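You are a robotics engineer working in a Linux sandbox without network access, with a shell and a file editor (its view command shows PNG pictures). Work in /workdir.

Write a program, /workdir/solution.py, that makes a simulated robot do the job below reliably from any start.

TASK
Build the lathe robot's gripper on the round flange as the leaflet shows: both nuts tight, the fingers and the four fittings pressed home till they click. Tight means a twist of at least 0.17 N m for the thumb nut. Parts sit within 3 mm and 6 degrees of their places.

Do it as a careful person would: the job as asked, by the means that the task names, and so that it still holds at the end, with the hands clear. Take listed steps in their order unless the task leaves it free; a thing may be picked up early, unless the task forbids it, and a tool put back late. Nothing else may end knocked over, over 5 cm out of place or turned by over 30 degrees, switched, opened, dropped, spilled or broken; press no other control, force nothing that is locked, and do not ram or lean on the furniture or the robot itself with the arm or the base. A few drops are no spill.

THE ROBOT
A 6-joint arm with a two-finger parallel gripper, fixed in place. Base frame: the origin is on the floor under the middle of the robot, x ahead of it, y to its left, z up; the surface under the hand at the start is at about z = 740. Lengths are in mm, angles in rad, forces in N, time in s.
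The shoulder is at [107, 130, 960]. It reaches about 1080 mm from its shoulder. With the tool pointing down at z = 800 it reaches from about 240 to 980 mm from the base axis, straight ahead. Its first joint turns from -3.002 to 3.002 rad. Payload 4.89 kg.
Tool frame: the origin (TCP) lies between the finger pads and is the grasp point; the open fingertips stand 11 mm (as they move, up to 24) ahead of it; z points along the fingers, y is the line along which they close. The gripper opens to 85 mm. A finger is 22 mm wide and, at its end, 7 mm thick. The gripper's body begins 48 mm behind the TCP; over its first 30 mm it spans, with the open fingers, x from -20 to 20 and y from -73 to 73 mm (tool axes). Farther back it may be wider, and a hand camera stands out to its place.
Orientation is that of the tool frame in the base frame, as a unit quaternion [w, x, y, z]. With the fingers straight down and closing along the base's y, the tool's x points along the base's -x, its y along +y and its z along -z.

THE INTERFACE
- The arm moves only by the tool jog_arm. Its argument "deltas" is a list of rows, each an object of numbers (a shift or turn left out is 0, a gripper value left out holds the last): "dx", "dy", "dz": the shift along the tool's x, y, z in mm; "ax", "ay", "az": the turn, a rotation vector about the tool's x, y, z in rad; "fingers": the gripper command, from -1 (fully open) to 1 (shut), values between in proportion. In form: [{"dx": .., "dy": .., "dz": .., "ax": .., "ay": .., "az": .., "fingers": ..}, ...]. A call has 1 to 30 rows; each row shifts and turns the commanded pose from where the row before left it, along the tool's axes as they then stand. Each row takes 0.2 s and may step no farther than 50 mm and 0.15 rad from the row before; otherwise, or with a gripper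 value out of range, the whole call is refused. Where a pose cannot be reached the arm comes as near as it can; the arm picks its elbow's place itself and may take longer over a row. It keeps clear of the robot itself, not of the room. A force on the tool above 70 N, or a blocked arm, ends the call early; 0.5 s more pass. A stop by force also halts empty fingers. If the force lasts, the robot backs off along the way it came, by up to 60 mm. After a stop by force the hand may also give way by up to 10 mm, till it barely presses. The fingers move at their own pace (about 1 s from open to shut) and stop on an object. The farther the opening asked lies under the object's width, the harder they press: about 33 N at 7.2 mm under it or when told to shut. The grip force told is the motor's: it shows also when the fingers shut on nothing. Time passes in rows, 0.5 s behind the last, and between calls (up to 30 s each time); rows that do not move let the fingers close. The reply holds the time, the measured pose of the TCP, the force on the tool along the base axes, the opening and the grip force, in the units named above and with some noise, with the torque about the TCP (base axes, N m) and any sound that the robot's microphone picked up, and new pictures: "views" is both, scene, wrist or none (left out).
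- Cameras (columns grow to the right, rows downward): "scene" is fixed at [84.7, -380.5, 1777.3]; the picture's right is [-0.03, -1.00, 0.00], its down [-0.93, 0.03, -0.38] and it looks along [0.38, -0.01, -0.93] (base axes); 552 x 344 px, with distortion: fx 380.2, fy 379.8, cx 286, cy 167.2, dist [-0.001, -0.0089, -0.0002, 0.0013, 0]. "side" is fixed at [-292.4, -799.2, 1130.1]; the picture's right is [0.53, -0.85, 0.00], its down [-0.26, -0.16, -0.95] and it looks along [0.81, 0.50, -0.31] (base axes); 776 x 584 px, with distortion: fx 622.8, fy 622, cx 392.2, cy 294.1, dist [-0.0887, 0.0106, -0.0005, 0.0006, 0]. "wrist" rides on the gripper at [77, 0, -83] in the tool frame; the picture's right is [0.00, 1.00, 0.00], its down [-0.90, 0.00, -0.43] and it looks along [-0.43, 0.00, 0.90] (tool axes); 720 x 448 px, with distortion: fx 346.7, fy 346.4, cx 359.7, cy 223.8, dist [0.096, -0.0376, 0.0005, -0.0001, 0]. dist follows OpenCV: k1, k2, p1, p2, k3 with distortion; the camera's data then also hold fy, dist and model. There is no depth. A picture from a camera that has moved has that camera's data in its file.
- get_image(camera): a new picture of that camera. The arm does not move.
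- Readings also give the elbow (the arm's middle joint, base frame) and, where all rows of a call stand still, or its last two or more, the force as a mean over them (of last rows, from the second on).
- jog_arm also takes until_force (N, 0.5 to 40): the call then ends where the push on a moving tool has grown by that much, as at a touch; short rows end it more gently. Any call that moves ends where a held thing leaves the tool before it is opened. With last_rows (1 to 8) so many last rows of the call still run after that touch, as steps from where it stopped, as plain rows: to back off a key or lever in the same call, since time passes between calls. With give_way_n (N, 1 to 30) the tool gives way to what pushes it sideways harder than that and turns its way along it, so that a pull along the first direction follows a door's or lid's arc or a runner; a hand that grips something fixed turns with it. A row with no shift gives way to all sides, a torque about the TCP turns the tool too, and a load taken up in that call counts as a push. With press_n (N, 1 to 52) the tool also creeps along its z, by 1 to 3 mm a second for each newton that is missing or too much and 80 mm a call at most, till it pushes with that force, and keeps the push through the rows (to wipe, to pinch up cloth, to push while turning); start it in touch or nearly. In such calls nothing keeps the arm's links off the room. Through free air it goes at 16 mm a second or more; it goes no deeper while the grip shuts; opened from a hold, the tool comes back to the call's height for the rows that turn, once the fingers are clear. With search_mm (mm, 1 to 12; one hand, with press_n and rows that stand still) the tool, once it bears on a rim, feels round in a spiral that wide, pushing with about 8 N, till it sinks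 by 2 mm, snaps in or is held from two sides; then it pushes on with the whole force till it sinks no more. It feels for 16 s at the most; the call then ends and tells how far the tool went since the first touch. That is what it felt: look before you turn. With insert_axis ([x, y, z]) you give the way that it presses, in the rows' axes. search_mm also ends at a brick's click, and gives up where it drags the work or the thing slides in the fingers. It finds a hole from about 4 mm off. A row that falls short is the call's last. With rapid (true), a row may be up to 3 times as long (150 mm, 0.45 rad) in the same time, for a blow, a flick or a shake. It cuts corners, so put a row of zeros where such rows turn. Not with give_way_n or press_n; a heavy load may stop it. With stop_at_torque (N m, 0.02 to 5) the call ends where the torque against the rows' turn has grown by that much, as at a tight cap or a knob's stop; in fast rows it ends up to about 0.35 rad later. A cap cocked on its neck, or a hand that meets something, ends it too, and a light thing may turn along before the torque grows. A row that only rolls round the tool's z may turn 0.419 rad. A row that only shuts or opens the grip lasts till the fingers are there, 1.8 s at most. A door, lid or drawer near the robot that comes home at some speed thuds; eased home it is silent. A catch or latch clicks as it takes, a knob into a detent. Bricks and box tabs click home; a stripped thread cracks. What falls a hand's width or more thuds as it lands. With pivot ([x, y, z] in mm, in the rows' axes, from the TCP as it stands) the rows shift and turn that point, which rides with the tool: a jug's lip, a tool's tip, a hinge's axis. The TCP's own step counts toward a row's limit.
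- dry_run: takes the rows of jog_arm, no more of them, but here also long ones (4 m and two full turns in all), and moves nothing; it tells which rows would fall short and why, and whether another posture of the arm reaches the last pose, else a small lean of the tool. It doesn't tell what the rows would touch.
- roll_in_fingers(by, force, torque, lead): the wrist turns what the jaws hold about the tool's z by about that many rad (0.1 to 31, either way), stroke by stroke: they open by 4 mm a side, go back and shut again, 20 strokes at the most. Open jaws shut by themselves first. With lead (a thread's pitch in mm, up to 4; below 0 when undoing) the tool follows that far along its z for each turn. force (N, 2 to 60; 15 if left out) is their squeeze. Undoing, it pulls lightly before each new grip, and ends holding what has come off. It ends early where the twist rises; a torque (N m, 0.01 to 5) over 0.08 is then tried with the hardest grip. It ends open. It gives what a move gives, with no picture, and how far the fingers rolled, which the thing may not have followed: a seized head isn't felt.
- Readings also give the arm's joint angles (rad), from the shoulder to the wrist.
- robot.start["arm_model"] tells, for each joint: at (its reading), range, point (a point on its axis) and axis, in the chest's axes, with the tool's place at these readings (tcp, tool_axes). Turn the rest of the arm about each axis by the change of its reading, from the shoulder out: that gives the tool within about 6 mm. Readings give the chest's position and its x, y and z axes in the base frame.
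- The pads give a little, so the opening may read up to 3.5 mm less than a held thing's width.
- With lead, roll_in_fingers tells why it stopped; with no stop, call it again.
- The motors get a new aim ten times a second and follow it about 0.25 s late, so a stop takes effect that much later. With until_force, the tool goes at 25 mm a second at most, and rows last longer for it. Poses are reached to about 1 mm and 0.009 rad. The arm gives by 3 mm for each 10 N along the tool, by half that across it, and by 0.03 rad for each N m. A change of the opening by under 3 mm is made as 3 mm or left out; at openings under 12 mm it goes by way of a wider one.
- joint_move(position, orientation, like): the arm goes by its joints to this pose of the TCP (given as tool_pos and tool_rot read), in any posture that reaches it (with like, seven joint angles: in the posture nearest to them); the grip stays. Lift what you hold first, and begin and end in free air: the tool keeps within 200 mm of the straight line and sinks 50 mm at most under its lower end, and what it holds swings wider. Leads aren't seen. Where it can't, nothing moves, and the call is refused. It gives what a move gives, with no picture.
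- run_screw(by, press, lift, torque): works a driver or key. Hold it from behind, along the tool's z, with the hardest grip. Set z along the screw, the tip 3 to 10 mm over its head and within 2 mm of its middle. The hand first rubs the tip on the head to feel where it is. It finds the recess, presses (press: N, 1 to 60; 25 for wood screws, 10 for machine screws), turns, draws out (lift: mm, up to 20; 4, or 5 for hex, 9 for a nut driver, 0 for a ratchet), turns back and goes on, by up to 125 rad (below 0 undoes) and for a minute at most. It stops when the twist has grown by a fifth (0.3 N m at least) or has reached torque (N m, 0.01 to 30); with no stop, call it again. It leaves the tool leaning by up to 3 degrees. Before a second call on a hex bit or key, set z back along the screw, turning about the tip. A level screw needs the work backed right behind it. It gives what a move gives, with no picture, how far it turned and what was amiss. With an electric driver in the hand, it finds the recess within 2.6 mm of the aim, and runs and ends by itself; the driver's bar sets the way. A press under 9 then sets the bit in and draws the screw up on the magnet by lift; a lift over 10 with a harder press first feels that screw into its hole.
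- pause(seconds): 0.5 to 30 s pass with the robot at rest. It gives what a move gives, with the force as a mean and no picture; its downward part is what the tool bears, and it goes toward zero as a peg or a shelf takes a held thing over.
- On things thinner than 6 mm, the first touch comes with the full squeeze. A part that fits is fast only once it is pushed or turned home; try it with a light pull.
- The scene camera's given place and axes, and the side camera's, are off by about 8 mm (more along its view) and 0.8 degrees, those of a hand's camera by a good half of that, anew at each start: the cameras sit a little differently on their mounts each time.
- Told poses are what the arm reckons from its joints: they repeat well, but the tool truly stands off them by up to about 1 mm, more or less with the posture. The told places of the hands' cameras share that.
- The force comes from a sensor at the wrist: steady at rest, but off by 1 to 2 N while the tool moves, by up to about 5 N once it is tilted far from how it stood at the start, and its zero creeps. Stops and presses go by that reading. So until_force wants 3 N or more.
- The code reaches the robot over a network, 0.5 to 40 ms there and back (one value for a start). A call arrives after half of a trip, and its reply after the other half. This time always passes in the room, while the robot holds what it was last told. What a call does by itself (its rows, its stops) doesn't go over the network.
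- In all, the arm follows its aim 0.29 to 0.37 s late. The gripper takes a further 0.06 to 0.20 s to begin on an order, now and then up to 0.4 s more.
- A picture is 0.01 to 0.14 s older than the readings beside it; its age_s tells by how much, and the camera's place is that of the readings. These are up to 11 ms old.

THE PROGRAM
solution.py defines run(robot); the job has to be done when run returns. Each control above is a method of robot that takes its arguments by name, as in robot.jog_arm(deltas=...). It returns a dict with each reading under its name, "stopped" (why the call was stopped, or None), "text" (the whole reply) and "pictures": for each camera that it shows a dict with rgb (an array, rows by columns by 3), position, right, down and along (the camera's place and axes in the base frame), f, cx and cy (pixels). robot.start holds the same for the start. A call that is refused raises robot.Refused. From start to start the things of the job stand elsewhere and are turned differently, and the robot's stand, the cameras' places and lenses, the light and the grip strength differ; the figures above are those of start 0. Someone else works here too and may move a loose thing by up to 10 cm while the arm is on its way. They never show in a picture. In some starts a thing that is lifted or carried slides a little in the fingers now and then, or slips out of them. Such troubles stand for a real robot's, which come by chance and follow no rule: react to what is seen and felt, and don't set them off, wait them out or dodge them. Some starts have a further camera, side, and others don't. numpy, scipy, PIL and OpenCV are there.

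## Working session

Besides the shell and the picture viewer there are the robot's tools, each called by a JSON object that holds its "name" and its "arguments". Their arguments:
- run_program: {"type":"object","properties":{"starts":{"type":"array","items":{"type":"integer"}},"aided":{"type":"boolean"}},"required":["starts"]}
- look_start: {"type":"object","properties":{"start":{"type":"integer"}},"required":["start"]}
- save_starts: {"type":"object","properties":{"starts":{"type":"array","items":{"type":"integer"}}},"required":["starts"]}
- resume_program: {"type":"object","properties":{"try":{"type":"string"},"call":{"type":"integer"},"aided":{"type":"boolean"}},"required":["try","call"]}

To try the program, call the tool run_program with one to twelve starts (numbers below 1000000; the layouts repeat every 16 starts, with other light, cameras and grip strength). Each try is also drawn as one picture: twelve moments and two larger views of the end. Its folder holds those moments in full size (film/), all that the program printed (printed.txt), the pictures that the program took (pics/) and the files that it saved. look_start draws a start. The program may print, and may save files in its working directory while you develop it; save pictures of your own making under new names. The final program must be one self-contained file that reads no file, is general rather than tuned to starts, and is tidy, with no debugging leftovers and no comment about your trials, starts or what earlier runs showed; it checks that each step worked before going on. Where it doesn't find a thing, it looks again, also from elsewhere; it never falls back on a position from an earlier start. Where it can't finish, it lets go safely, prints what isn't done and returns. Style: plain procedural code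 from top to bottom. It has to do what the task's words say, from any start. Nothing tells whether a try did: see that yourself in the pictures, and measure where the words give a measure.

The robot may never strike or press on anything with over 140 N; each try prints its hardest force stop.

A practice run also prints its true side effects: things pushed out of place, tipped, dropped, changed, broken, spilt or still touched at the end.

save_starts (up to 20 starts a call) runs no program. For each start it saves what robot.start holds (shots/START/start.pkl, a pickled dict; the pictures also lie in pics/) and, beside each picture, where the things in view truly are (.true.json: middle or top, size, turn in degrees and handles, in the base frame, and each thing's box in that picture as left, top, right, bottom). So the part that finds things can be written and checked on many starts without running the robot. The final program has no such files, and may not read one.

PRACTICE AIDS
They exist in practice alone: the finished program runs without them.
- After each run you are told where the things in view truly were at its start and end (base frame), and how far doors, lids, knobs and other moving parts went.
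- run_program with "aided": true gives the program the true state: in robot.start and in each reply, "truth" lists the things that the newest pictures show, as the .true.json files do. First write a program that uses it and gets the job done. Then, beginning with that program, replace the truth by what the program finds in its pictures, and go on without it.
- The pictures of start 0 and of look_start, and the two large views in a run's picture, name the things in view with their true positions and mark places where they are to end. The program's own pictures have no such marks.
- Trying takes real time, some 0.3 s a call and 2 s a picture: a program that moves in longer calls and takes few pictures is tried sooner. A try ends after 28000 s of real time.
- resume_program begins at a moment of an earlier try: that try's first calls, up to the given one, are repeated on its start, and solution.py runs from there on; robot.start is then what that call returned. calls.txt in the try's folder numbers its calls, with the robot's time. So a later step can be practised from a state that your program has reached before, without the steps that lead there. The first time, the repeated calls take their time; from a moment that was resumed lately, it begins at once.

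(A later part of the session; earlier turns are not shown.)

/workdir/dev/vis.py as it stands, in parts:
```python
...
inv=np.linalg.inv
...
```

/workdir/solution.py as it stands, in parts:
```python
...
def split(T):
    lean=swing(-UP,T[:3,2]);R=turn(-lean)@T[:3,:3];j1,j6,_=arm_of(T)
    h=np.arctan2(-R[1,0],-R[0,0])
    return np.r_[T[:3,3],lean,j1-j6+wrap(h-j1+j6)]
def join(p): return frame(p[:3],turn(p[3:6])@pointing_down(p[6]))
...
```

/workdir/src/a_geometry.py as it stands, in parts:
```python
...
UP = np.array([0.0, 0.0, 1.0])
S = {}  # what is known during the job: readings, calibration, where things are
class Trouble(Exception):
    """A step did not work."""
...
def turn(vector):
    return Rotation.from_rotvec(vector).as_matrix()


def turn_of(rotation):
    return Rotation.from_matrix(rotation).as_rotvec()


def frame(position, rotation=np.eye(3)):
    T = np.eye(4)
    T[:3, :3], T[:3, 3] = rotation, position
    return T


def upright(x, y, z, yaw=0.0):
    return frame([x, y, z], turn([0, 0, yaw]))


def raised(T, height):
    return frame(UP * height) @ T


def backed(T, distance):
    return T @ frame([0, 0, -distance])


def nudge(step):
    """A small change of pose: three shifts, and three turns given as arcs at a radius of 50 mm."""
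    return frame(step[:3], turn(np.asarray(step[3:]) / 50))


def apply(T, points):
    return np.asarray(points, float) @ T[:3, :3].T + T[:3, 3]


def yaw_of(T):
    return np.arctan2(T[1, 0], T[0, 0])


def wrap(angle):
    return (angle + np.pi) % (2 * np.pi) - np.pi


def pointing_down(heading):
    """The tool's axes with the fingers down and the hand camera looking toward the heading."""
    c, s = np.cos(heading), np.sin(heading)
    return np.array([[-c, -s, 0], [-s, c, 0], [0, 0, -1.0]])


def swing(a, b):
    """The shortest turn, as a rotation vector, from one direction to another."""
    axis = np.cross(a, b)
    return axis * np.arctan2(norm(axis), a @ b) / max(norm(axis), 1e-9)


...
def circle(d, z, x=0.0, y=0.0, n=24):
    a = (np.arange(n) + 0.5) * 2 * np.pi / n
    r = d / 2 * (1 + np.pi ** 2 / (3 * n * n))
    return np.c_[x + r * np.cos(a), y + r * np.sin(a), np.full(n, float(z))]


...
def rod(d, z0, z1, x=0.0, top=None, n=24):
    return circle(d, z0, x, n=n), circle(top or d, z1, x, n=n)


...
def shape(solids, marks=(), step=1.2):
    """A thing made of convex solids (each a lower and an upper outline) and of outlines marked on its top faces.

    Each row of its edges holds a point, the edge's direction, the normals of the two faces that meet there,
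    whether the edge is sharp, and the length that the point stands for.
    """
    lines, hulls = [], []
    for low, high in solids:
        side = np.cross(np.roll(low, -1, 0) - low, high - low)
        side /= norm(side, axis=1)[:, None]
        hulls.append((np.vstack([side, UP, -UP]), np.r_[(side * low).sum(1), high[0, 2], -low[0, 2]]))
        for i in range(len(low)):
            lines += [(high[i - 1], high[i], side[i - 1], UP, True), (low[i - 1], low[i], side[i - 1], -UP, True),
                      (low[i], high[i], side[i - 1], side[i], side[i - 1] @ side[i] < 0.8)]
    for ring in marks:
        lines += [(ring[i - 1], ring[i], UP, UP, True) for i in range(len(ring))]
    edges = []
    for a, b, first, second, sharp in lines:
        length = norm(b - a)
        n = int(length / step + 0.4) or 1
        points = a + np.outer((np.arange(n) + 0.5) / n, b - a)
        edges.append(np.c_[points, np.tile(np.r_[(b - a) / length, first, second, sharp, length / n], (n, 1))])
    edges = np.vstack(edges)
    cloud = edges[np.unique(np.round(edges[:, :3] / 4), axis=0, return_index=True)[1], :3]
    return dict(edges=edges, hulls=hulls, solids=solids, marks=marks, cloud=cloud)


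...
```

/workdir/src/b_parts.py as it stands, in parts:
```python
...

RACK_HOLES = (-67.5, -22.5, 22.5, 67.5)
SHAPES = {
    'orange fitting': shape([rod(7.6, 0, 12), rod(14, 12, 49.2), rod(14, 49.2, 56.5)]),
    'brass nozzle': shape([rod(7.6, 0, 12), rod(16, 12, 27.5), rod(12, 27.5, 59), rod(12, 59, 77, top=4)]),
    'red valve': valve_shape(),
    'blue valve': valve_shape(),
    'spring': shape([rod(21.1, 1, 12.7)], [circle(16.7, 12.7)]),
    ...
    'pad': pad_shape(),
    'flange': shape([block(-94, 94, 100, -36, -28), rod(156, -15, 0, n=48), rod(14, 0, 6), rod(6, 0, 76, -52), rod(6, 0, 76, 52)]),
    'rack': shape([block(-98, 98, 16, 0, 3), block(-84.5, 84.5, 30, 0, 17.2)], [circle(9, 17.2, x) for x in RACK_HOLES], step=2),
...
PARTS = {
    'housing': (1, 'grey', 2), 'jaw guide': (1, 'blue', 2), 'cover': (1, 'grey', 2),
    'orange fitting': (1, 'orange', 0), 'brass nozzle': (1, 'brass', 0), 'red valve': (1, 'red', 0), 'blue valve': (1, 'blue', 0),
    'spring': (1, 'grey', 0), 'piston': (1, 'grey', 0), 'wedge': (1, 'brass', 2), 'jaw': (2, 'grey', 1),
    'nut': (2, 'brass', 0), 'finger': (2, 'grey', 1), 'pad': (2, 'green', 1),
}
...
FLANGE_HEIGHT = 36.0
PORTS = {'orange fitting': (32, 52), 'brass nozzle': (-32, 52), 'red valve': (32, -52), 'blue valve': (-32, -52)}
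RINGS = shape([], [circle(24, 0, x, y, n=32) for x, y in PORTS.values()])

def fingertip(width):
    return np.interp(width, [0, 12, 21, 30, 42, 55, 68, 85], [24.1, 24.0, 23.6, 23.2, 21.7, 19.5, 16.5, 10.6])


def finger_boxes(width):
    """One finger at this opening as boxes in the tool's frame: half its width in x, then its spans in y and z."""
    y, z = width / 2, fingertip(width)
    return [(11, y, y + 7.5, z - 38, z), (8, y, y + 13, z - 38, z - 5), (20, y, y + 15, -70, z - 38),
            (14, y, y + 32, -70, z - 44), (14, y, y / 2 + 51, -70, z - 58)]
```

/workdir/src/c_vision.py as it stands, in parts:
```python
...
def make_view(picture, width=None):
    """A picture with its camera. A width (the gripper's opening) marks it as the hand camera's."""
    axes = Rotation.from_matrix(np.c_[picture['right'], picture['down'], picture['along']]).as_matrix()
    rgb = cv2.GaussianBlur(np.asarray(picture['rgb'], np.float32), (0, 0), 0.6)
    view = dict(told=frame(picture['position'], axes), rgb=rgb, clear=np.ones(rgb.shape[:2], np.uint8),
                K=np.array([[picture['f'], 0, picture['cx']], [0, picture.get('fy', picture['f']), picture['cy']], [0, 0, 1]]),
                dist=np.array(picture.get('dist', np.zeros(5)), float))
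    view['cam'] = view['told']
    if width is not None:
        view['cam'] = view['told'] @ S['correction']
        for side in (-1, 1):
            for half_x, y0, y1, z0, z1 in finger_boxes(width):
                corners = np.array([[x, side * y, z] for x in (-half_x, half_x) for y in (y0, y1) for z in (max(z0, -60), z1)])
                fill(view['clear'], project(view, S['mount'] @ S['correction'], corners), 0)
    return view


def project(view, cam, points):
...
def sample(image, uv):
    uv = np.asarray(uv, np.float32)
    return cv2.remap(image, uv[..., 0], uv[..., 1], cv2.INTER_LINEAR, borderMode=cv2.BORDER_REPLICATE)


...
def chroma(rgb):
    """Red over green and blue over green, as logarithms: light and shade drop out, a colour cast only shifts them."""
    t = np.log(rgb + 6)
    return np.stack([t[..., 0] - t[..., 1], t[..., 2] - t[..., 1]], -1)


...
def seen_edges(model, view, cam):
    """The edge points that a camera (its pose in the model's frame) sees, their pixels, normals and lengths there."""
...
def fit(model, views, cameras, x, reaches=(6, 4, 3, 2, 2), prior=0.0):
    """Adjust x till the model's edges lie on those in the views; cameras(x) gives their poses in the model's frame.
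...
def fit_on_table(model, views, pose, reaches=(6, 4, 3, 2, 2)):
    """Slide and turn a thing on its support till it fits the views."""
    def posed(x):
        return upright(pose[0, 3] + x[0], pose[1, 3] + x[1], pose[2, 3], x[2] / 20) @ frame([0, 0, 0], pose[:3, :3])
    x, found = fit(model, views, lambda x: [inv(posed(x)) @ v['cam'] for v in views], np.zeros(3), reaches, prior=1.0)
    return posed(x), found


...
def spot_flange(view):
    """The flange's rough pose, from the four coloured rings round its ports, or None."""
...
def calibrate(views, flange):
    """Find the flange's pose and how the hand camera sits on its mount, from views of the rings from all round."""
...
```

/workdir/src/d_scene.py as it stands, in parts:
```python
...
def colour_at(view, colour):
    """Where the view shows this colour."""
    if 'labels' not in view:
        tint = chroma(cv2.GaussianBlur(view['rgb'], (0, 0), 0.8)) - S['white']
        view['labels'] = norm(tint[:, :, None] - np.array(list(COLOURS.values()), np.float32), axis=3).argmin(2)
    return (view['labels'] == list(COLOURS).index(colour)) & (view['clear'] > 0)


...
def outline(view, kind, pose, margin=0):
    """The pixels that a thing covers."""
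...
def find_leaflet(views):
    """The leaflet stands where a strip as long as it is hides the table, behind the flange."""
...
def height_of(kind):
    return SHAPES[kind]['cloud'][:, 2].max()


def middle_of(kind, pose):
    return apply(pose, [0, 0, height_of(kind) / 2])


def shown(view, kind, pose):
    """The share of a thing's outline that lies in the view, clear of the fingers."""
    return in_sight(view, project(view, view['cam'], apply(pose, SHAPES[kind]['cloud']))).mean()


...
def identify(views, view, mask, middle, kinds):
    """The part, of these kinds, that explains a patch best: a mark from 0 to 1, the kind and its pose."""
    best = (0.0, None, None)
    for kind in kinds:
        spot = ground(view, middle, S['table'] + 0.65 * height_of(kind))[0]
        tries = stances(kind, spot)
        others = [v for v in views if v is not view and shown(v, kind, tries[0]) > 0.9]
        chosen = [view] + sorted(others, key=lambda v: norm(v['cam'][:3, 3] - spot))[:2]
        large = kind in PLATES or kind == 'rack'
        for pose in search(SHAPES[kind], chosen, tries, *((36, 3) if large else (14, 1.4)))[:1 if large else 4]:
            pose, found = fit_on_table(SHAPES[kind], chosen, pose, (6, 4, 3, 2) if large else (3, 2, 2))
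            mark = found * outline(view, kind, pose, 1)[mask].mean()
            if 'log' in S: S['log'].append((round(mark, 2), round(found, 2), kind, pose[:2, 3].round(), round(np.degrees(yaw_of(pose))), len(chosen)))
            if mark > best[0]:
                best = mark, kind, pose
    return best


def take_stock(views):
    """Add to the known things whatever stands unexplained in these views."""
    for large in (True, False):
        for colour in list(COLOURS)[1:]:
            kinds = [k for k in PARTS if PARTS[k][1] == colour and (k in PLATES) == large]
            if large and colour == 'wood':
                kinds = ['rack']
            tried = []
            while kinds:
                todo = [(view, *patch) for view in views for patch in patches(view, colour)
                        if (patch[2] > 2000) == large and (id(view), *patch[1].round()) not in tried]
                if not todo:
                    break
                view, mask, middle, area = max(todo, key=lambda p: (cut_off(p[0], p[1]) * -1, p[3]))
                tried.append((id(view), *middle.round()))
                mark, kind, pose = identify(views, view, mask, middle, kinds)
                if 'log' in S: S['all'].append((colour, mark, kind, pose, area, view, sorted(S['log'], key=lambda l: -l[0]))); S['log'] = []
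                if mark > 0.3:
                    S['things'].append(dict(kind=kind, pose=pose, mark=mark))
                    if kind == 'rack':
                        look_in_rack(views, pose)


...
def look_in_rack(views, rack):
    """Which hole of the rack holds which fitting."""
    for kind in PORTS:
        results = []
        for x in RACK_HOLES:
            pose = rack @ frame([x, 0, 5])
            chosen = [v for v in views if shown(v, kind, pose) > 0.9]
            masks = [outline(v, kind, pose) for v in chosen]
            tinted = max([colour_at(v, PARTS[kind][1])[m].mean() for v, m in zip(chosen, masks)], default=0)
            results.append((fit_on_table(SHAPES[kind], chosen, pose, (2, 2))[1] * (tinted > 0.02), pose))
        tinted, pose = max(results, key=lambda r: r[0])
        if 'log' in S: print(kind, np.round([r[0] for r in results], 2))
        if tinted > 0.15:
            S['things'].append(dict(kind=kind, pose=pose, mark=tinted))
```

```bash
cd /workdir
python - <<'EOF'
p='src/a_geometry.py';t=open(p).read()
t=t.replace('''    cloud = edges[np.unique(np.round(edges[:, :3] / 4), axis=0, return_index=True)[1], :3]
    return dict(edges=edges, hulls=hulls, solids=solids, marks=marks, cloud=cloud)
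''','''    cloud = np.vstack([edges[:, :3]] + [skin(low, high, 2.5 * step) for low, high in solids])
    cloud = cloud[np.unique(np.round(cloud / (2.5 * step)), axis=0, return_index=True)[1]]
    return dict(edges=edges, hulls=hulls, solids=solids, marks=marks, cloud=cloud)


def skin(low, high, step):
    """Points all over the faces of a solid."""
    def between(a, b):
        return np.linspace(a, b, int(norm(b - a, axis=-1).max() / step) + 2).reshape(-1, 3)
    low, high = np.split(np.linspace([low, high], np.roll([low, high], 1, 1), int(norm(low[1] - low[0]) / step) + 3)
                         .swapaxes(0, 1).reshape(-1, 3), 2)
    return np.vstack([between(low, high), between(low, low.mean(0)), between(high, high.mean(0))])
''')
open(p,'w').write(t)
p='src/b_parts.py';t=open(p).read()
t=t.replace("rod(6, 0, 76, 52)]),","rod(6, 0, 76, 52)],\n                    [circle(24, 0, x, y, n=32) for x, y in PORTS.values()], step=1.6),")
t=t.replace("PORTS = {'orange fitting': (32, 52), 'brass nozzle': (-32, 52), 'red valve': (32, -52), 'blue valve': (-32, -52)}\n","")
t=t.replace("RACK_HOLES =","PORTS = {'orange fitting': (32, 52), 'brass nozzle': (-32, 52), 'red valve': (32, -52), 'blue valve': (-32, -52)}\nRACK_HOLES =")
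t+='''

def hand_boxes(width):
    """The hand at this opening, with its camera and plug, as boxes in the tool's frame: their middles and half sizes."""
    spans = [(-x, x, *sorted((side * y0, side * y1)), z0, z1) for x, y0, y1, z0, z1 in finger_boxes(width) for side in (-1, 1)]
    spans += [(-20, 20, -66 - width / 12, 66 + width / 12, -110, -48), (-38, 38, -40, 40, -150, -68),
              (0, 105, -17, 17, -135, -73), (-64, 0, -20, 20, -130, -78)]
    spans = np.array(spans, float)
    return (spans[:, 1::2] + spans[:, ::2]) / 2, (spans[:, 1::2] - spans[:, ::2]) / 2
'''
open(p,'w').write(t)
EOF
cat > src/e_arm.py <<'EOF'


# ---------------------------------------------------------------- the arm's reach and its room to move

def posture(T):
    """For a tool pose: the first and last joint's angles, the arm's stretch, and its joints from the hand to the elbow."""
    wrist = apply(T, [0, 0, -242])
    away = wrist - S['shoulder']
    first = np.arctan2(away[1], away[0]) - np.arcsin(min(1.0, 134 / norm(away[:2])))
    side = np.array([-np.sin(first), np.cos(first), 0])
    across = np.cross(T[:3, 2], side)
    bend = wrist - 100 * across / norm(across)
    arm = bend - 134 * side - S['shoulder']
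    stretch = norm(arm)
    along = (stretch ** 2 + 425 ** 2 - 392 ** 2) / (2 * stretch)
    elbow = S['shoulder'] + (along * arm + np.sqrt(max(425 ** 2 - along ** 2, 0)) * np.cross(arm, side)) / stretch
    joints = [apply(T, [0, 0, -125]), wrist, bend, bend - 127 * side, elbow]
    return first, np.arctan2(T[:3, 0] @ side, T[:3, 1] @ side), stretch, joints


def reachable(T):
    first, last, stretch, _ = posture(T)
    return abs(first) < 2.9 and abs(last) < 2.95 and 200 < stretch < 802


def drawn_in(T):
    """The pose, moved toward the robot as far as the arm's length calls for."""
    inward = (S['shoulder'] - T[:3, 3]) * [1, 1, 0]
    for _ in range(150):
        if posture(T)[2] < 802:
            break
        T = frame(3 * inward / norm(inward)) @ T
    return T


def obstacles(but=None):
    return np.vstack([apply(t['pose'], SHAPES[t['kind']]['cloud']) for t in S['things'] if t is not but])


def box_gap(points, middles, halves):
    d = abs(points[:, None] - middles) - halves
    return (norm(np.maximum(d, 0), axis=2) + np.minimum(d.max(2), 0)).min(initial=99)


def room(T, width, points):
    """The least gap between these points and the hand and arm, with the tool at this pose."""
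    local = apply(inv(T), points)
    gap = box_gap(local[(abs(local - [20, 0, -60]) < 125).all(1)], *hand_boxes(width))
    joints = posture(T)[3]
    high = points[points[:, 2] > min(j[2] for j in joints) - 100]
    for a, b in zip(joints, joints[1:]):
        s = np.clip((high - a) @ (b - a) / norm(b - a) ** 2, 0, 1)
        gap = min(gap, norm(high - a - s[:, None] * (b - a), axis=1).min(initial=999) - 62)
    return gap


def lowest(T, width):
    """The height of the hand's lowest point over the table."""
    middles, halves = hand_boxes(width)
    hand = (apply(T, middles)[:, 2] - halves @ abs(T[2, :3])).min()
    return min(hand, min(j[2] for j in posture(T)[3]) - 75) - S['table']


def part_room(kind, pose, points):
    """The least gap between these points and the box round a part."""
    low, high = SHAPES[kind]['cloud'].min(0), SHAPES[kind]['cloud'].max(0)
    local = apply(inv(pose), points)
    return box_gap(local[(abs(local) < 160).all(1)], (low + high)[None] / 2, (high - low)[None] / 2)


def between(A, B):
    """Poses from one to another, a row apart, with the hand turning the way that its last joint allows."""
    ends = []
    for T in (A, B):
        first, last = posture(T)[:2]
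        lean = swing(-UP, T[:3, 2])
        level = turn(-lean) @ T[:3, :3]
        ends.append(np.r_[T[:3, 3], lean, first - last + wrap(np.arctan2(-level[1, 0], -level[0, 0]) - first + last)])
    step = ends[1] - ends[0]
    count = int(max(norm(step[:3]) / 40, (norm(step[3:6]) + abs(step[6])) / 0.135)) + 1
    return [frame(p[:3], turn(p[3:6]) @ pointing_down(p[6])) for p in np.linspace(*ends, count + 1)[1:]]


def route(goal):
    """A way to the goal: up, across and down, as low as there is room for the hand and for what it holds."""
    start, points, held = S['aim'], obstacles(), S['held']

    def gap(T):
        free = min(room(T, S['opening'], points), lowest(T, S['opening']))
        return min(free, part_room(held['kind'], T @ held['pose'], points)) if held else free

    best = -99, None
    for detour in (False, True):
        for z in max(start[2, 3], goal[2, 3]) + np.array([0, 20, 45, 75, 110, 150, 200, 260]):
            corners = [drawn_in(raised(T, z - T[2, 3])) for T in (start, goal)]
            if detour:
                front = apply(S['flange'], [0, -80, 0])
                corners.insert(1, frame([*front[:2], z], corners[1][:3, :3]))
            across = [drawn_in(T) for a, b in zip(corners, corners[1:]) for T in between(a, b)]
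            ways = between(start, corners[0]), across, between(corners[-1], goal)
            least = min(min(map(gap, ways[0])) + max(0, 14 - gap(start)), min(map(gap, ways[2])) + max(0, 14 - gap(goal)),
                        min(map(gap, across)))
            if least > 12:
                return ways
            best = max(best, (least, ways), key=lambda b: b[0])
    if best[0] < 4:
        raise Trouble('there is no free way for the arm')
    return best[1]


# ---------------------------------------------------------------- moving

def heard(reply):
    S['reply'] = reply
    S['sounds'] += reply['text'].lower().count('click')
    log('   ', reply['t'], tool_pose()[:3, 3].round(1), reply['wrist_force'], reply['grip_width'], reply['stopped'], extra(reply))  #DEV
    return reply


def tool_pose():
    w, x, y, z = S['reply']['tool_rot']
    return frame(S['reply']['tool_pos'], Rotation.from_quat([x, y, z, w]).as_matrix())


def jog(poses, **options):
    """Run through the poses. Returns why the arm stopped early, or None."""
    for i in range(0, len(poses), 30):
        rows = []
        for T in poses[i:i + 30]:
            step = inv(S['aim']) @ T
            rows.append(dict(zip(('dx', 'dy', 'dz', 'ax', 'ay', 'az'), map(float, np.r_[step[:3, 3], turn_of(step[:3, :3])]))))
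            S['aim'] = T
        stopped = heard(S['robot'].jog_arm(deltas=rows, **options))['stopped']
        if stopped or 'press_n' in options:
            S['aim'] = tool_pose()
            return stopped
    return None


def move(goal, **options):
    return jog(between(S['aim'], goal), **options)


def travel(goal):
    for way in route(goal):
        if len(way) > 1 or not np.allclose(way[0], S['aim'], atol=1e-3):
            if jog(way):
                raise Trouble('the arm was stopped on its way')


def settle(goal):
    """Go to a pose nearby, and take out what the arm misses it by."""
    move(goal)
    for _ in range(3):
        now = tool_pose()
        shift, twist = goal[:3, 3] - now[:3, 3], turn_of(goal[:3, :3] @ now[:3, :3].T)
        shift, twist = shift * (abs(shift) > 0.65), twist * (abs(twist) > 0.006)
        if not shift.any() and not twist.any():
            break
        S['aim'] = frame(goal[:3, 3] - shift, turn(-twist) @ goal[:3, :3])
        move(goal)


def open_to(width):
    S['opening'] = float(np.clip(width, 0, 85))
    heard(S['robot'].jog_arm(deltas=[dict(fingers=1 - S['opening'] / 42.5)]))


def photo():
    reply = heard(S['robot'].get_image(camera='wrist'))
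    view = make_view(reply['pictures']['wrist'], reply['grip_width'])
    view['tool'] = view['told'] @ inv(S['mount'])
    keep(view, reply)  #DEV
    return view


def looking(point, heading, elevation, distance):
    """The tool's pose at which the hand camera has this point in the middle of its picture."""
    slant = np.radians(elevation) - np.arcsin(S['mount'][2, 2])
    aim = frame(point, pointing_down(heading) @ turn([0, slant, 0]))
    return aim @ frame(-S['mount'][:3, 3] - distance * S['mount'][:3, 2])


def look_at(point, heading, elevation=70, distance=200):
    """Take a picture of a place, from the free and reachable stand that is nearest to the one asked for."""
    points = obstacles()
    stands = [(abs(dh) + abs(de) / 40 + dd / 80, looking(point, heading + dh, elevation + de, distance + dd))
              for dh in np.arange(-3, 3.1, 0.5) for de in (0, -12, 12, -24, -36) for dd in (0, 40, 90, 160)]
    for _, T in sorted(stands, key=lambda s: s[0]):
        if reachable(T) and T[2, 2] < -0.75 and room(T, S['opening'], points) > 18 and lowest(T, S['opening']) > 55:
            travel(T)
            return photo()
    raise Trouble('there is no stand to look from')


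def outward(point):
    return np.arctan2(*(point - S['shoulder'])[1::-1])
EOF
cat > src/f_job.py <<'EOF'


# ---------------------------------------------------------------- getting to know the table

def get_bearings():
    """Find the flange, calibrate the hand camera on it, and find the leaflet."""
    flange = spot_flange(make_view(S['reply']['pictures']['scene']))
    back = yaw_of(flange) + np.pi / 2
    views = []
    for x, y, heading, elevation, distance in ((0, 0, 0, 90, 320), (-130, 0, 0, 65, 250), (130, 0, 0, 65, 250), (0, 0, 0, 45, 240),
                                               (0, 0, 1.6, 65, 240), (0, -30, 1.6, 90, 240), (0, -30, -1.6, 90, 240), (0, 0, -1.6, 65, 240)):
        move(drawn_in(looking(apply(flange, [x, y, 0]), back + heading, elevation, distance)))
        views.append(photo())
        if len(views) == 1:
            flange = spot_flange(views[0])
    S['flange'], S['correction'], found = calibrate(views, flange)
    log('calibrated', S['flange'][:3, 3], S['correction'][:3, 3], found)  #DEV
    S['table'] = S['flange'][2, 3] - FLANGE_HEIGHT
    views = [make_view(v['picture'], v['width']) for v in views]
    bare = apply(S['flange'], circle(60, 0))
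    S['white'] = np.median(np.vstack([chroma(sample(v['rgb'], project(v, v['cam'], bare)[None]))[0] for v in views]), 0)
    open_to(0)
    for x, y in ((0, -110), (-330, -110), (-400, 170), (-150, 170), (150, 170), (400, 170), (330, -110)):
        move(drawn_in(looking(apply(S['flange'], [x, y, -FLANGE_HEIGHT]), back, 80, 340)))
        views.append(photo())
    S['things'] = [dict(kind='flange', pose=S['flange'], fixed=True), dict(kind='leaflet', pose=find_leaflet(views), fixed=True)]
    take_stock(views)
    log_things()  #DEV


def loose(kind=None):
    return [t for t in S['things'] if not t.get('fixed') and kind in (None, t['kind'])]


def in_rack(thing):
    return thing['pose'][2, 3] > S['table'] + 3


def refresh(views, target=None):
    """Bring the list of loose things up to date with new views; the target is identified anew."""
    view = views[-1]
    for thing in loose():
        kind, pose = thing['kind'], thing['pose']
        if shown(view, kind, pose) > 0.7 and not in_rack(thing):
            mask = outline(view, kind, pose) & (view['clear'] > 0)
            if thing is target or colour_at(view, 'table')[mask].mean() > (0.8 if PARTS[kind][1] == 'grey' else 0.6):
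                S['things'] = [t for t in S['things'] if t is not thing]
    take_stock(views)


# ---------------------------------------------------------------- picking up

# How a part is taken: the grip's middle along its x, the fingertips' height over its foot, and its width there.
GRIPS = {'orange fitting': (0, 27, 14), 'brass nozzle': (0, 30, 12), 'red valve': (0, 24, 16), 'blue valve': (0, 24, 16),
         'spring': (0, 3, 21.5), 'housing': (0, 10, 56), 'piston': (0, 19, 10), 'jaw guide': (0, 6, 56), 'wedge': (0, 9, 24),
         'jaw': (2.3, 21, 16), 'cover': (0, 1.8, 56), 'nut': (0, 21, 22), 'finger': (0, 8, 28), 'pad': (-3.5, 10, 26)}


def turns(kind):
    alike = PARTS[kind][2]
    return [upright(0, 0, 0, yaw) for yaw in np.arange(alike or 24) * 2 * np.pi / (alike or 24)]


def grasps(kind, tilt=0.0):
    """Tool poses, in a part's frame, that take it."""
    x, height, width = GRIPS[kind]
    tip = frame([x, 0, height + 11 * abs(np.sin(tilt))])
    headings = np.arange(24) * np.pi / 12 if PARTS[kind][2] == 0 else (0, np.pi)
    return [backed(tip @ frame([0, 0, 0], pointing_down(h) @ turn([0, tilt, 0])), fingertip(width)) for h in headings]


def grasp_room(T, width, points, rise):
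    """The room that the hand has at a pose and on its way down to it; none where the arm does not reach."""
    if not (reachable(T) and reachable(raised(T, rise))) or lowest(T, width) < 1:
        return -99
    return min(room(raised(T, h), width, points) for h in np.linspace(0, rise, 3))


def best_seating(kind, seat, grasp):
    """Of the turns in which a part may sit, the one that leaves the hand most room: that room and the part's pose."""
    points, width = obstacles(), GRIPS[kind][2] + 8
    poses = [seat @ t for t in turns(kind)]
    rooms = [min(grasp_room(P @ grasp, width, points, 70), 8) - abs(posture(P @ grasp)[1]) for P in poses]
    k = int(np.argmax(rooms))
    return rooms[k] + abs(posture(poses[k] @ grasp)[1]), poses[k]


def plan_pick(thing, seat):
    kind, points = thing['kind'], obstacles(thing)
    plans = []
    for grasp in grasps(kind):
        T = thing['pose'] @ grasp
        gap = grasp_room(T, GRIPS[kind][2] + 12, points, 50)
        if gap > 2 and (PARTS[kind][2] == 0 or best_seating(kind, seat, grasp)[0] > 0):
            plans.append((min(gap, 12) - abs(posture(T)[1]), grasp))
    return max(plans, key=lambda p: p[0])[1] if plans else None


def nearest(kind, point, within=np.inf):
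    things = [t for t in loose(kind) if norm(t['pose'][:2, 3] - point[:2]) < within]
    return min(things, key=lambda t: norm(t['pose'][:2, 3] - point[:2]), default=None)


def in_hand(view, held, free):
    """The held part's pose in the tool's frame as a view shows it, given how freely it may have shifted and turned."""
    def posed(x):
        return nudge(x * free) @ held['pose']
    camera = S['mount'] @ S['correction']
    x, found = fit(SHAPES[held['kind']], [view], lambda x: [inv(posed(x)) @ camera], np.zeros(6), prior=3.0)
    show('hand', held['kind'], [view], view['tool'] @ posed(x), found, x * free)  #DEV
    return posed(x), found


def pick(thing, grasp, first):
    """Go down over a part, look once more, and take it. Returns whether it is in the hand."""
    kind, width = thing['kind'], GRIPS[thing['kind']][2]
    T = thing['pose'] @ grasp
    open_to(max(width + 12, 45))
    travel(drawn_in(backed(T, height_of(kind) - GRIPS[kind][1] + 25)))
    view = photo()
    if not in_rack(thing):
        refresh([first, view], thing)
    again = nearest(kind, thing['pose'][:3, 3], 4)
    if again is None:
        return False
    pose, found = fit_on_table(SHAPES[kind], [view], again['pose'], (4, 3, 2, 2))
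    show('last', kind, [view], pose, found)  #DEV
    alike = PARTS[kind][2]
    off = wrap((yaw_of(pose) - yaw_of(thing['pose'])) * alike) / max(alike, 1)
    if found < 0.35 or abs(off) > 0.2:
        return False
    pose = again['pose'] = upright(*pose[:3, 3], yaw_of(thing['pose']) + off)
    T = pose @ grasp
    open_to(width + 12)
    settle(backed(T, height_of(kind) - GRIPS[kind][1] + 4))
    if move(T, until_force=8):
        move(backed(S['aim'], 40))
        return False
    settle(T)
    open_to(0)
    S['opening'] = S['reply']['grip_width']
    if abs(S['opening'] - width + 1.5) > 3.5:
        open_to(width + 12)
        move(backed(T, 40))
        return False
    S['things'] = [t for t in S['things'] if t is not again]
    held = dict(kind=kind, pose=inv(tool_pose()) @ pose)
    held['pose'][1, 3] = 0
    held['pose'], found = in_hand(photo(), held, np.array([1, 1, 0, 0, 0, 1]))
    S['held'] = held
    move(drawn_in(raised(S['aim'], 30)))
    return True


def fetch(kind, seat):
    for _ in range(6):
        thing = nearest(kind, seat[:3, 3])
        if thing is None:
            raise Trouble('the %s was not found' % kind)
        spot = middle_of(kind, thing['pose'])
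        view = look_at(spot - 25 * np.array([np.cos(outward(spot)), np.sin(outward(spot)), 0]) * 0, outward(spot), 62, 190)
        refresh([view], thing)
        thing = nearest(kind, spot, 30)
        if thing is None:
            continue
        show('first', kind, [view], thing['pose'], thing['mark'])  #DEV
        grasp = plan_pick(thing, seat)
        if grasp is None:
            raise Trouble('the %s cannot be taken' % kind)
        if pick(thing, grasp, view):
            return
    raise Trouble('the %s could not be picked up' % kind)


# ---------------------------------------------------------------- putting in place

# The steps in the leaflet's order: the part, its seat on the flange (x, y, z, turn), and how far above it the way in begins.
STEPS = [(kind, (x, y, -12, 0), 12) for kind, (x, y) in PORTS.items()] + [
    ('spring', (0, 0, 0, 0), 6), ('housing', (0, 0, 0, 0), 76), ('piston', (0, 0, 14, 0), 16), ('jaw guide', (0, 0, 30, 0), 46),
    ('wedge', (0, 0, 36, 0), 18), ('jaw', (21, 0, 36, 0), 18), ('jaw', (-21, 0, 36, np.pi), 18), ('cover', (0, 0, 54, 0), 24),
    ('nut', (52, 0, 62, 0), 14), ('nut', (-52, 0, 62, 0), 14), ('finger', (23.4, 0, 63, 0), 15), ('finger', (-23.4, 0, 63, np.pi), 15),
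    ('pad', (17.6, 0, 83, 0), 28), ('pad', (-17.6, 0, 83, np.pi), 28)]


def foot_over(seat):
    return (tool_pose() @ S['held']['pose'])[2, 3] - seat[2, 3]


def put(kind, seat, depth):
    held = S['held']
    seat = best_seating(kind, seat, inv(held['pose']))[1]
    travel(raised(seat @ inv(held['pose']), depth + 25))
    view = photo()
    pose, found = in_hand(view, held, np.array([1, 1, 1, 0, 1, 1]))
    view['clear'][outline(view, kind, view['tool'] @ pose, 4)] = 0
    for thing in S['things']:
        if thing.get('built'):
            view['clear'][outline(view, thing['kind'], thing['pose'], 2)] = 0
    flange, found = fit_on_table(SHAPES['flange'], [view], S['flange'], (4, 3, 2, 2))
    show('flange', 'flange', [view], flange, found, (inv(S['flange']) @ flange)[:2, 3], np.degrees(yaw_of(inv(S['flange']) @ flange)))  #DEV
    T = frame(flange[:3, 3] - S['flange'][:3, 3]) @ seat @ inv(held['pose'])
    settle(raised(T, depth + 3))
    log('miss', (inv(seat) @ tool_pose())[:2, 3] - (inv(seat) @ T)[:2, 3])  #DEV
    move(raised(T, 8.5 if kind == 'wedge' else -1.5), until_force=6)
    log('foot', foot_over(seat))  #DEV
    if kind == 'nut':
        for _ in range(5):
            heard(S['robot'].roll_in_fingers(by=31, force=15, torque=0.25, lead=1.0))
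            log(S['reply']['text'], foot_over(seat))  #DEV
            if 'twist' in S['reply']['text']:
                break
        S['aim'] = tool_pose()
    elif kind in PORTS or kind == 'finger':
        jog([S['aim']] * 10, press_n=28)
        log('pressed', foot_over(seat))  #DEV
    elif foot_over(seat) > 2 and kind != 'wedge':
        jog([S['aim']] * 10, press_n=12, search_mm=3)
        log('searched', foot_over(seat), S['reply']['text'])  #DEV
    open_to(GRIPS[kind][2] + 8)
    S['held'] = None
    move(raised(S['aim'], height_of(kind) - GRIPS[kind][1] + 20))
    S['things'].append(dict(kind=kind, pose=seat, fixed=True, built=True))
    show('done', kind, [photo()], seat, 0)  #DEV


def run(robot):
    S.update(robot=robot, reply=robot.start, table=740.0, correction=np.eye(4), held=None, things=[], sounds=0,
             opening=robot.start['grip_width'], shoulder=np.array([60.0, 0, 960]))
    S['aim'] = tool_pose()
    S['mount'] = inv(S['aim']) @ make_view(robot.start['pictures']['wrist'])['told']
    try:
        get_bearings()
        for kind, place, depth in STEPS:
            log('STEP', kind)  #DEV
            seat = S['flange'] @ upright(*place)
            fetch(kind, seat)
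            put(kind, seat, depth)
    except Trouble as trouble:
        print('Not done:', trouble)
    finally:  #DEV
        finish_log()  #DEV
EOF
cat > dev/hooks.py <<'EOF'


import pickle, time, re
np.set_printoptions(suppress=True, precision=2, linewidth=200, legacy='1.25')
LOG = dict(lines=[], tiles=[], n=0, views=[], t0=time.time())
def log(*a):
    LOG['lines'].append(' '.join(str(round(float(x), 2)) if isinstance(x, (float, np.floating)) else str(x) for x in a))
    with open('log.txt', 'a') as f: f.write(LOG['lines'][-1] + '\n')
def extra(reply):
    known = ('t:', 'tool_pos', 'tool_rot', 'wrist_force', 'torque', 'grip_width', 'grip_force', 'joint angles', 'elbow', 'chest', 'mean force', 'stopped', 'picture', 'wrist', 'scene')
    return ' | '.join(l for l in reply['text'].split('\n') if l.strip() and not l.strip().lower().startswith(known))[:400]
def log_things():
    for t in S['things']:
        R = inv(S['flange']) @ t['pose']
        log('thing', t['kind'], R[:3, 3].round(1), round(np.degrees(yaw_of(R))), t.get('mark', 0.0))
def keep(view, reply):
    LOG['n'] += 1
    view['n'] = LOG['n']
    log('photo', LOG['n'])
    pic = dict(reply['pictures']['wrist']); pic['rgb'] = cv2.imencode('.png', pic['rgb'])[1]
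    state = {k: S[k] for k in ('table', 'correction', 'mount', 'flange', 'white', 'held', 'opening', 'shoulder', 'aim') if k in S}
    state['things'] = [{k: v for k, v in t.items() if k != 'view'} for t in S['things']]
    if state.get('held'): state['held'] = {k: v for k, v in state['held'].items() if k != 'view'}
    with open('views.pkl', 'ab') as f: pickle.dump((LOG['n'], pic, reply['grip_width'], state), f)
def show(tag, kind, views, pose, found, *more):
    R = inv(S['flange']) @ pose
    log('  #', tag, kind, views[-1].get('n'), R[:3, 3].round(2), round(np.degrees(yaw_of(R)), 1), 'found', float(found), *more)
    size = 190
    for view in views:
        _, uv, n, _ = seen_edges(SHAPES[kind], view, inv(pose) @ view['cam'])
        if len(uv) < 5: continue
        c = (uv.min(0) + uv.max(0)) / 2; half = (uv.max(0) - uv.min(0)).max() / 2 + 16
        k = size / (2 * half)
        M = np.array([[-k, 0, size / 2 + k * c[0]], [0, -k, size / 2 + k * c[1]]])
        im = cv2.warpAffine(view['rgb'][:, :, ::-1].astype(np.uint8), M, (size, size), flags=cv2.INTER_CUBIC)
        for p in (uv @ M[:, :2].T + M[:, 2])[::2]: cv2.circle(im, (int(p[0] * 16), int(p[1] * 16)), 8, (255, 0, 255), -1, cv2.LINE_AA, 4)
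        cv2.putText(im, '%s %s %s %.2f' % (view.get('n'), tag, kind[:6], found), (2, 12), 0, 0.4, (0, 255, 255), 1)
        LOG['tiles'].append(im)
def finish_log():
    log('END', S['reply']['t'], 'real', round(time.time() - LOG['t0']))
    T = LOG['tiles']
    for i in range(0, len(T), 60):
        ims = T[i:i + 60]
        while len(ims) % 10: ims.append(ims[0] * 0)
        cv2.imwrite('sheet%d.jpg' % (i // 60), np.vstack([np.hstack(ims[j:j + 10]) for j in range(0, len(ims), 10)]))
EOF
cat > dev/build.py <<'EOF'
import glob,sys
t=''.join(open(f).read() for f in sorted(glob.glob('/workdir/src/[a-z]_*.py')))
if 'final' in sys.argv:
    t=''.join(l for l in t.splitlines(True) if not l.rstrip().endswith('#DEV'))
else:
    t+=open('/workdir/dev/hooks.py').read()
compile(t,'solution.py','exec')
open('/workdir/solution.py','w').write(t)
print(len(t.splitlines()),'lines')
EOF
python - <<'EOF'
p='src/c_vision.py';t=open(p).read()
t=t.replace("view = dict(told=frame(picture['position'], axes), rgb=rgb,","view = dict(picture=picture, width=width, told=frame(picture['position'], axes), rgb=rgb,")
open(p,'w').write(t)
p='src/d_scene.py';t=open(p).read()
t=''.join(l for l in t.splitlines(True) if "'log' in S" not in l)
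t=t.replace("""                if mark > 0.3:
                    S['things'].append(dict(kind=kind, pose=pose, mark=mark))""","""                if mark > 0.35:
                    S['things'].append(dict(kind=kind, pose=pose, mark=mark, fixed=kind == 'rack'))""")
t=t.replace("        if tinted > 0.15:","        if tinted > 0.42:")
open(p,'w').write(t)
EOF
python dev/build.py && python -c "
import solution as s
print({k:len(v['cloud']) for k,v in s.SHAPES.items()})"
```

```text
1069 lines
{'orange fitting': 316, 'brass nozzle': 441, 'red valve': 284, 'blue valve': 284, 'spring': 170, 'housing': 490, 'piston': 503, 'jaw guide': 474, 'wedge': 264, 'jaw': 503, 'cover': 418, 'nut': 355, 'finger': 627, 'pad': 396, 'flange': 5867, 'rack': 875, 'leaflet': 4263}
```

{"name": "run_program", "arguments": {"starts": [0]}}

```text
start 0: the program crashed; ended at 3 s after 2 calls; force stops 0; side effects: none; picture: runs/009_start0/film.png
truly, at the start (base frame, mm): coil spring middle [528.0, -80.0, 747.0], turned -7.0 degrees; cylinder housing middle [425.0, -221.0, 755.0], turned -149.0 degrees; piston middle [775.0, -152.0, 758.0], turned -176.0 degrees; jaw guide middle [615.0, -212.0, 752.0], turned 60.0 degrees; brass wedge middle [757.0, -222.0, 748.0], turned 81.0 degrees; cover plate middle [652.0, 4.0, 744.0], turned -56.0 degrees; sliding jaw middle [592.0, -337.0, 761.0], turned 31.0 degrees; grip pad middle [361.0, -371.0, 756.0], turned 38.0 degrees; sliding jaw middle [309.0, -510.0, 761.0], turned -20.0 degrees; grip pad middle [127.0, -534.0, 756.0], turned -129.0 degrees; gripper finger middle [400.0, -697.0, 764.0], turned 105.0 degrees; thumb nut middle [409.0, -419.0, 756.0], turned 38.0 degrees; gripper finger middle [330.0, -695.0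, 764.0], turned -152.0 degrees; thumb nut middle [224.0, -561.0, 756.0], turned -13.0 degrees; red air valve middle [407.0, -607.0, 760.0], turned -120.0 degrees; brass nozzle middle [394.0, -560.0, 784.0], turned -135.0 degrees
truly, at the end (base frame, mm): coil spring middle [528.0, -80.0, 747.0], turned -7.0 degrees; cylinder housing middle [425.0, -221.0, 755.0], turned -149.0 degrees; piston middle [775.0, -152.0, 758.0], turned -176.0 degrees; jaw guide middle [615.0, -212.0, 752.0], turned 60.0 degrees; brass wedge middle [757.0, -222.0, 748.0], turned 81.0 degrees; cover plate middle [652.0, 4.0, 744.0], turned -56.0 degrees; sliding jaw middle [592.0, -337.0, 761.0], turned 31.0 degrees; grip pad middle [361.0, -371.0, 756.0], turned 38.0 degrees; sliding jaw middle [309.0, -510.0, 761.0], turned -20.0 degrees; grip pad middle [127.0, -534.0, 756.0], turned -129.0 degrees; gripper finger middle [400.0, -697.0, 764.0], turned 105.0 degrees; thumb nut middle [409.0, -419.0, 756.0], turned 38.0 degrees; gripper finger middle [330.0, -695.0, 764.0], turned -152.0 degrees; thumb nut middle [224.0, -561.0, 756.0], turned -13.0 degrees; red air valve middle [407.0, -607.0, 760.0], turned -120.0 degrees; brass nozzle middle [394.0, -560.0, 784.0], turned -135.0 degrees
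Traceback (most recent call last):
  File "solution.py", line 1015, in run
    get_bearings()
    ~~~~~~~~~~~~^^
  File "solution.py", line 796, in get_bearings
    views.append(photo())
                 ~~~~~^^
  File "solution.py", line 756, in photo
    reply = heard(S['robot'].get_image(camera='wrist'))
  File "solution.py", line 702, in heard
    log('   ', reply['t'], tool_pose()[:3, 3].round(1), reply['wrist_force'], reply['grip_width'], reply['stopped'], extra(reply))  #DEV
               ~~~~~^^^^^
KeyError: 't'

During handling of the above exception, another exception occurred:

Traceback (most recent call last):
  File "solution.py", line 1024, in run
    finish_log()  #DEV
    ~~~~~~~~~~^^
  File "solution.py", line 1064, in finish_log
    log('END', S['reply']['t'], 'real', round(time.time() - LOG['t0']))
               ~~~~~~~~~~^^^^^
KeyError: 't'
```

```bash
cd /workdir && python - <<'EOF'
p='src/e_arm.py';t=open(p).read()
t=t.replace("""    reply = heard(S['robot'].get_image(camera='wrist'))
    view = make_view(reply['pictures']['wrist'], reply['grip_width'])
""","""    view = make_view(S['robot'].get_image(camera='wrist')['pictures']['wrist'], S['reply']['grip_width'])
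""").replace("keep(view, reply)","keep(view)")
open(p,'w').write(t)
p='dev/hooks.py';t=open(p).read()
t=t.replace("def keep(view, reply)","def keep(view)").replace("dict(reply['pictures']['wrist'])","dict(view['picture'])").replace("pic, reply['grip_width'], state","pic, view['width'], state")
open(p,'w').write(t)
EOF
python dev/build.py
```

```text
1068 lines
```

{"name": "run_program", "arguments": {"starts": [0]}}

```text
start 0: the program ran to its end; ended at 287 s after 248 calls; force stops 0; side effects: none; picture: runs/010_start0/film.png
truly, at the start (base frame, mm): coil spring middle [528.0, -80.0, 747.0], turned -7.0 degrees; cylinder housing middle [425.0, -221.0, 755.0], turned -149.0 degrees; piston middle [775.0, -152.0, 758.0], turned -176.0 degrees; jaw guide middle [615.0, -212.0, 752.0], turned 60.0 degrees; brass wedge middle [757.0, -222.0, 748.0], turned 81.0 degrees; cover plate middle [652.0, 4.0, 744.0], turned -56.0 degrees; sliding jaw middle [592.0, -337.0, 761.0], turned 31.0 degrees; grip pad middle [361.0, -371.0, 756.0], turned 38.0 degrees; sliding jaw middle [309.0, -510.0, 761.0], turned -20.0 degrees; grip pad middle [127.0, -534.0, 756.0], turned -129.0 degrees; gripper finger middle [400.0, -697.0, 764.0], turned 105.0 degrees; thumb nut middle [409.0, -419.0, 756.0], turned 38.0 degrees; gripper finger middle [330.0, -695.0, 764.0], turned -152.0 degrees; thumb nut middle [224.0, -561.0, 756.0], turned -13.0 degrees; red air valve middle [407.0, -607.0, 760.0], turned -120.0 degrees; brass nozzle middle [394.0, -560.0, 784.0], turned -135.0 degrees
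truly, at the end (base frame, mm): coil spring middle [487.0, -347.0, 783.0], turned -52.0 degrees; cylinder housing middle [488.0, -346.0, 791.0], turned 45.0 degrees; piston middle [488.0, -346.0, 808.0], turned 136.0 degrees; jaw guide middle [488.0, -346.0, 818.0], turned 45.0 degrees; brass wedge middle [757.0, -222.0, 748.0], turned 81.0 degrees; cover plate middle [652.0, 4.0, 744.0], turned -56.0 degrees; sliding jaw middle [592.0, -337.0, 761.0], turned 31.0 degrees; grip pad middle [361.0, -371.0, 756.0], turned 38.0 degrees; sliding jaw middle [309.0, -510.0, 761.0], turned -20.0 degrees; grip pad middle [127.0, -534.0, 756.0], turned -129.0 degrees; gripper finger middle [400.0, -697.0, 764.0], turned 105.0 degrees; thumb nut middle [409.0, -419.0, 756.0], turned 38.0 degrees; gripper finger middle [330.0, -695.0, 764.0], turned -152.0 degrees; thumb nut middle [224.0, -561.0, 756.0], turned -13.0 degrees; red air valve middle [429.0, -332.0, 783.0], turned -120.0 degrees; brass nozzle middle [547.0, -361.0, 802.0], turned -105.0 degrees
Not done: the wedge cannot be taken
```

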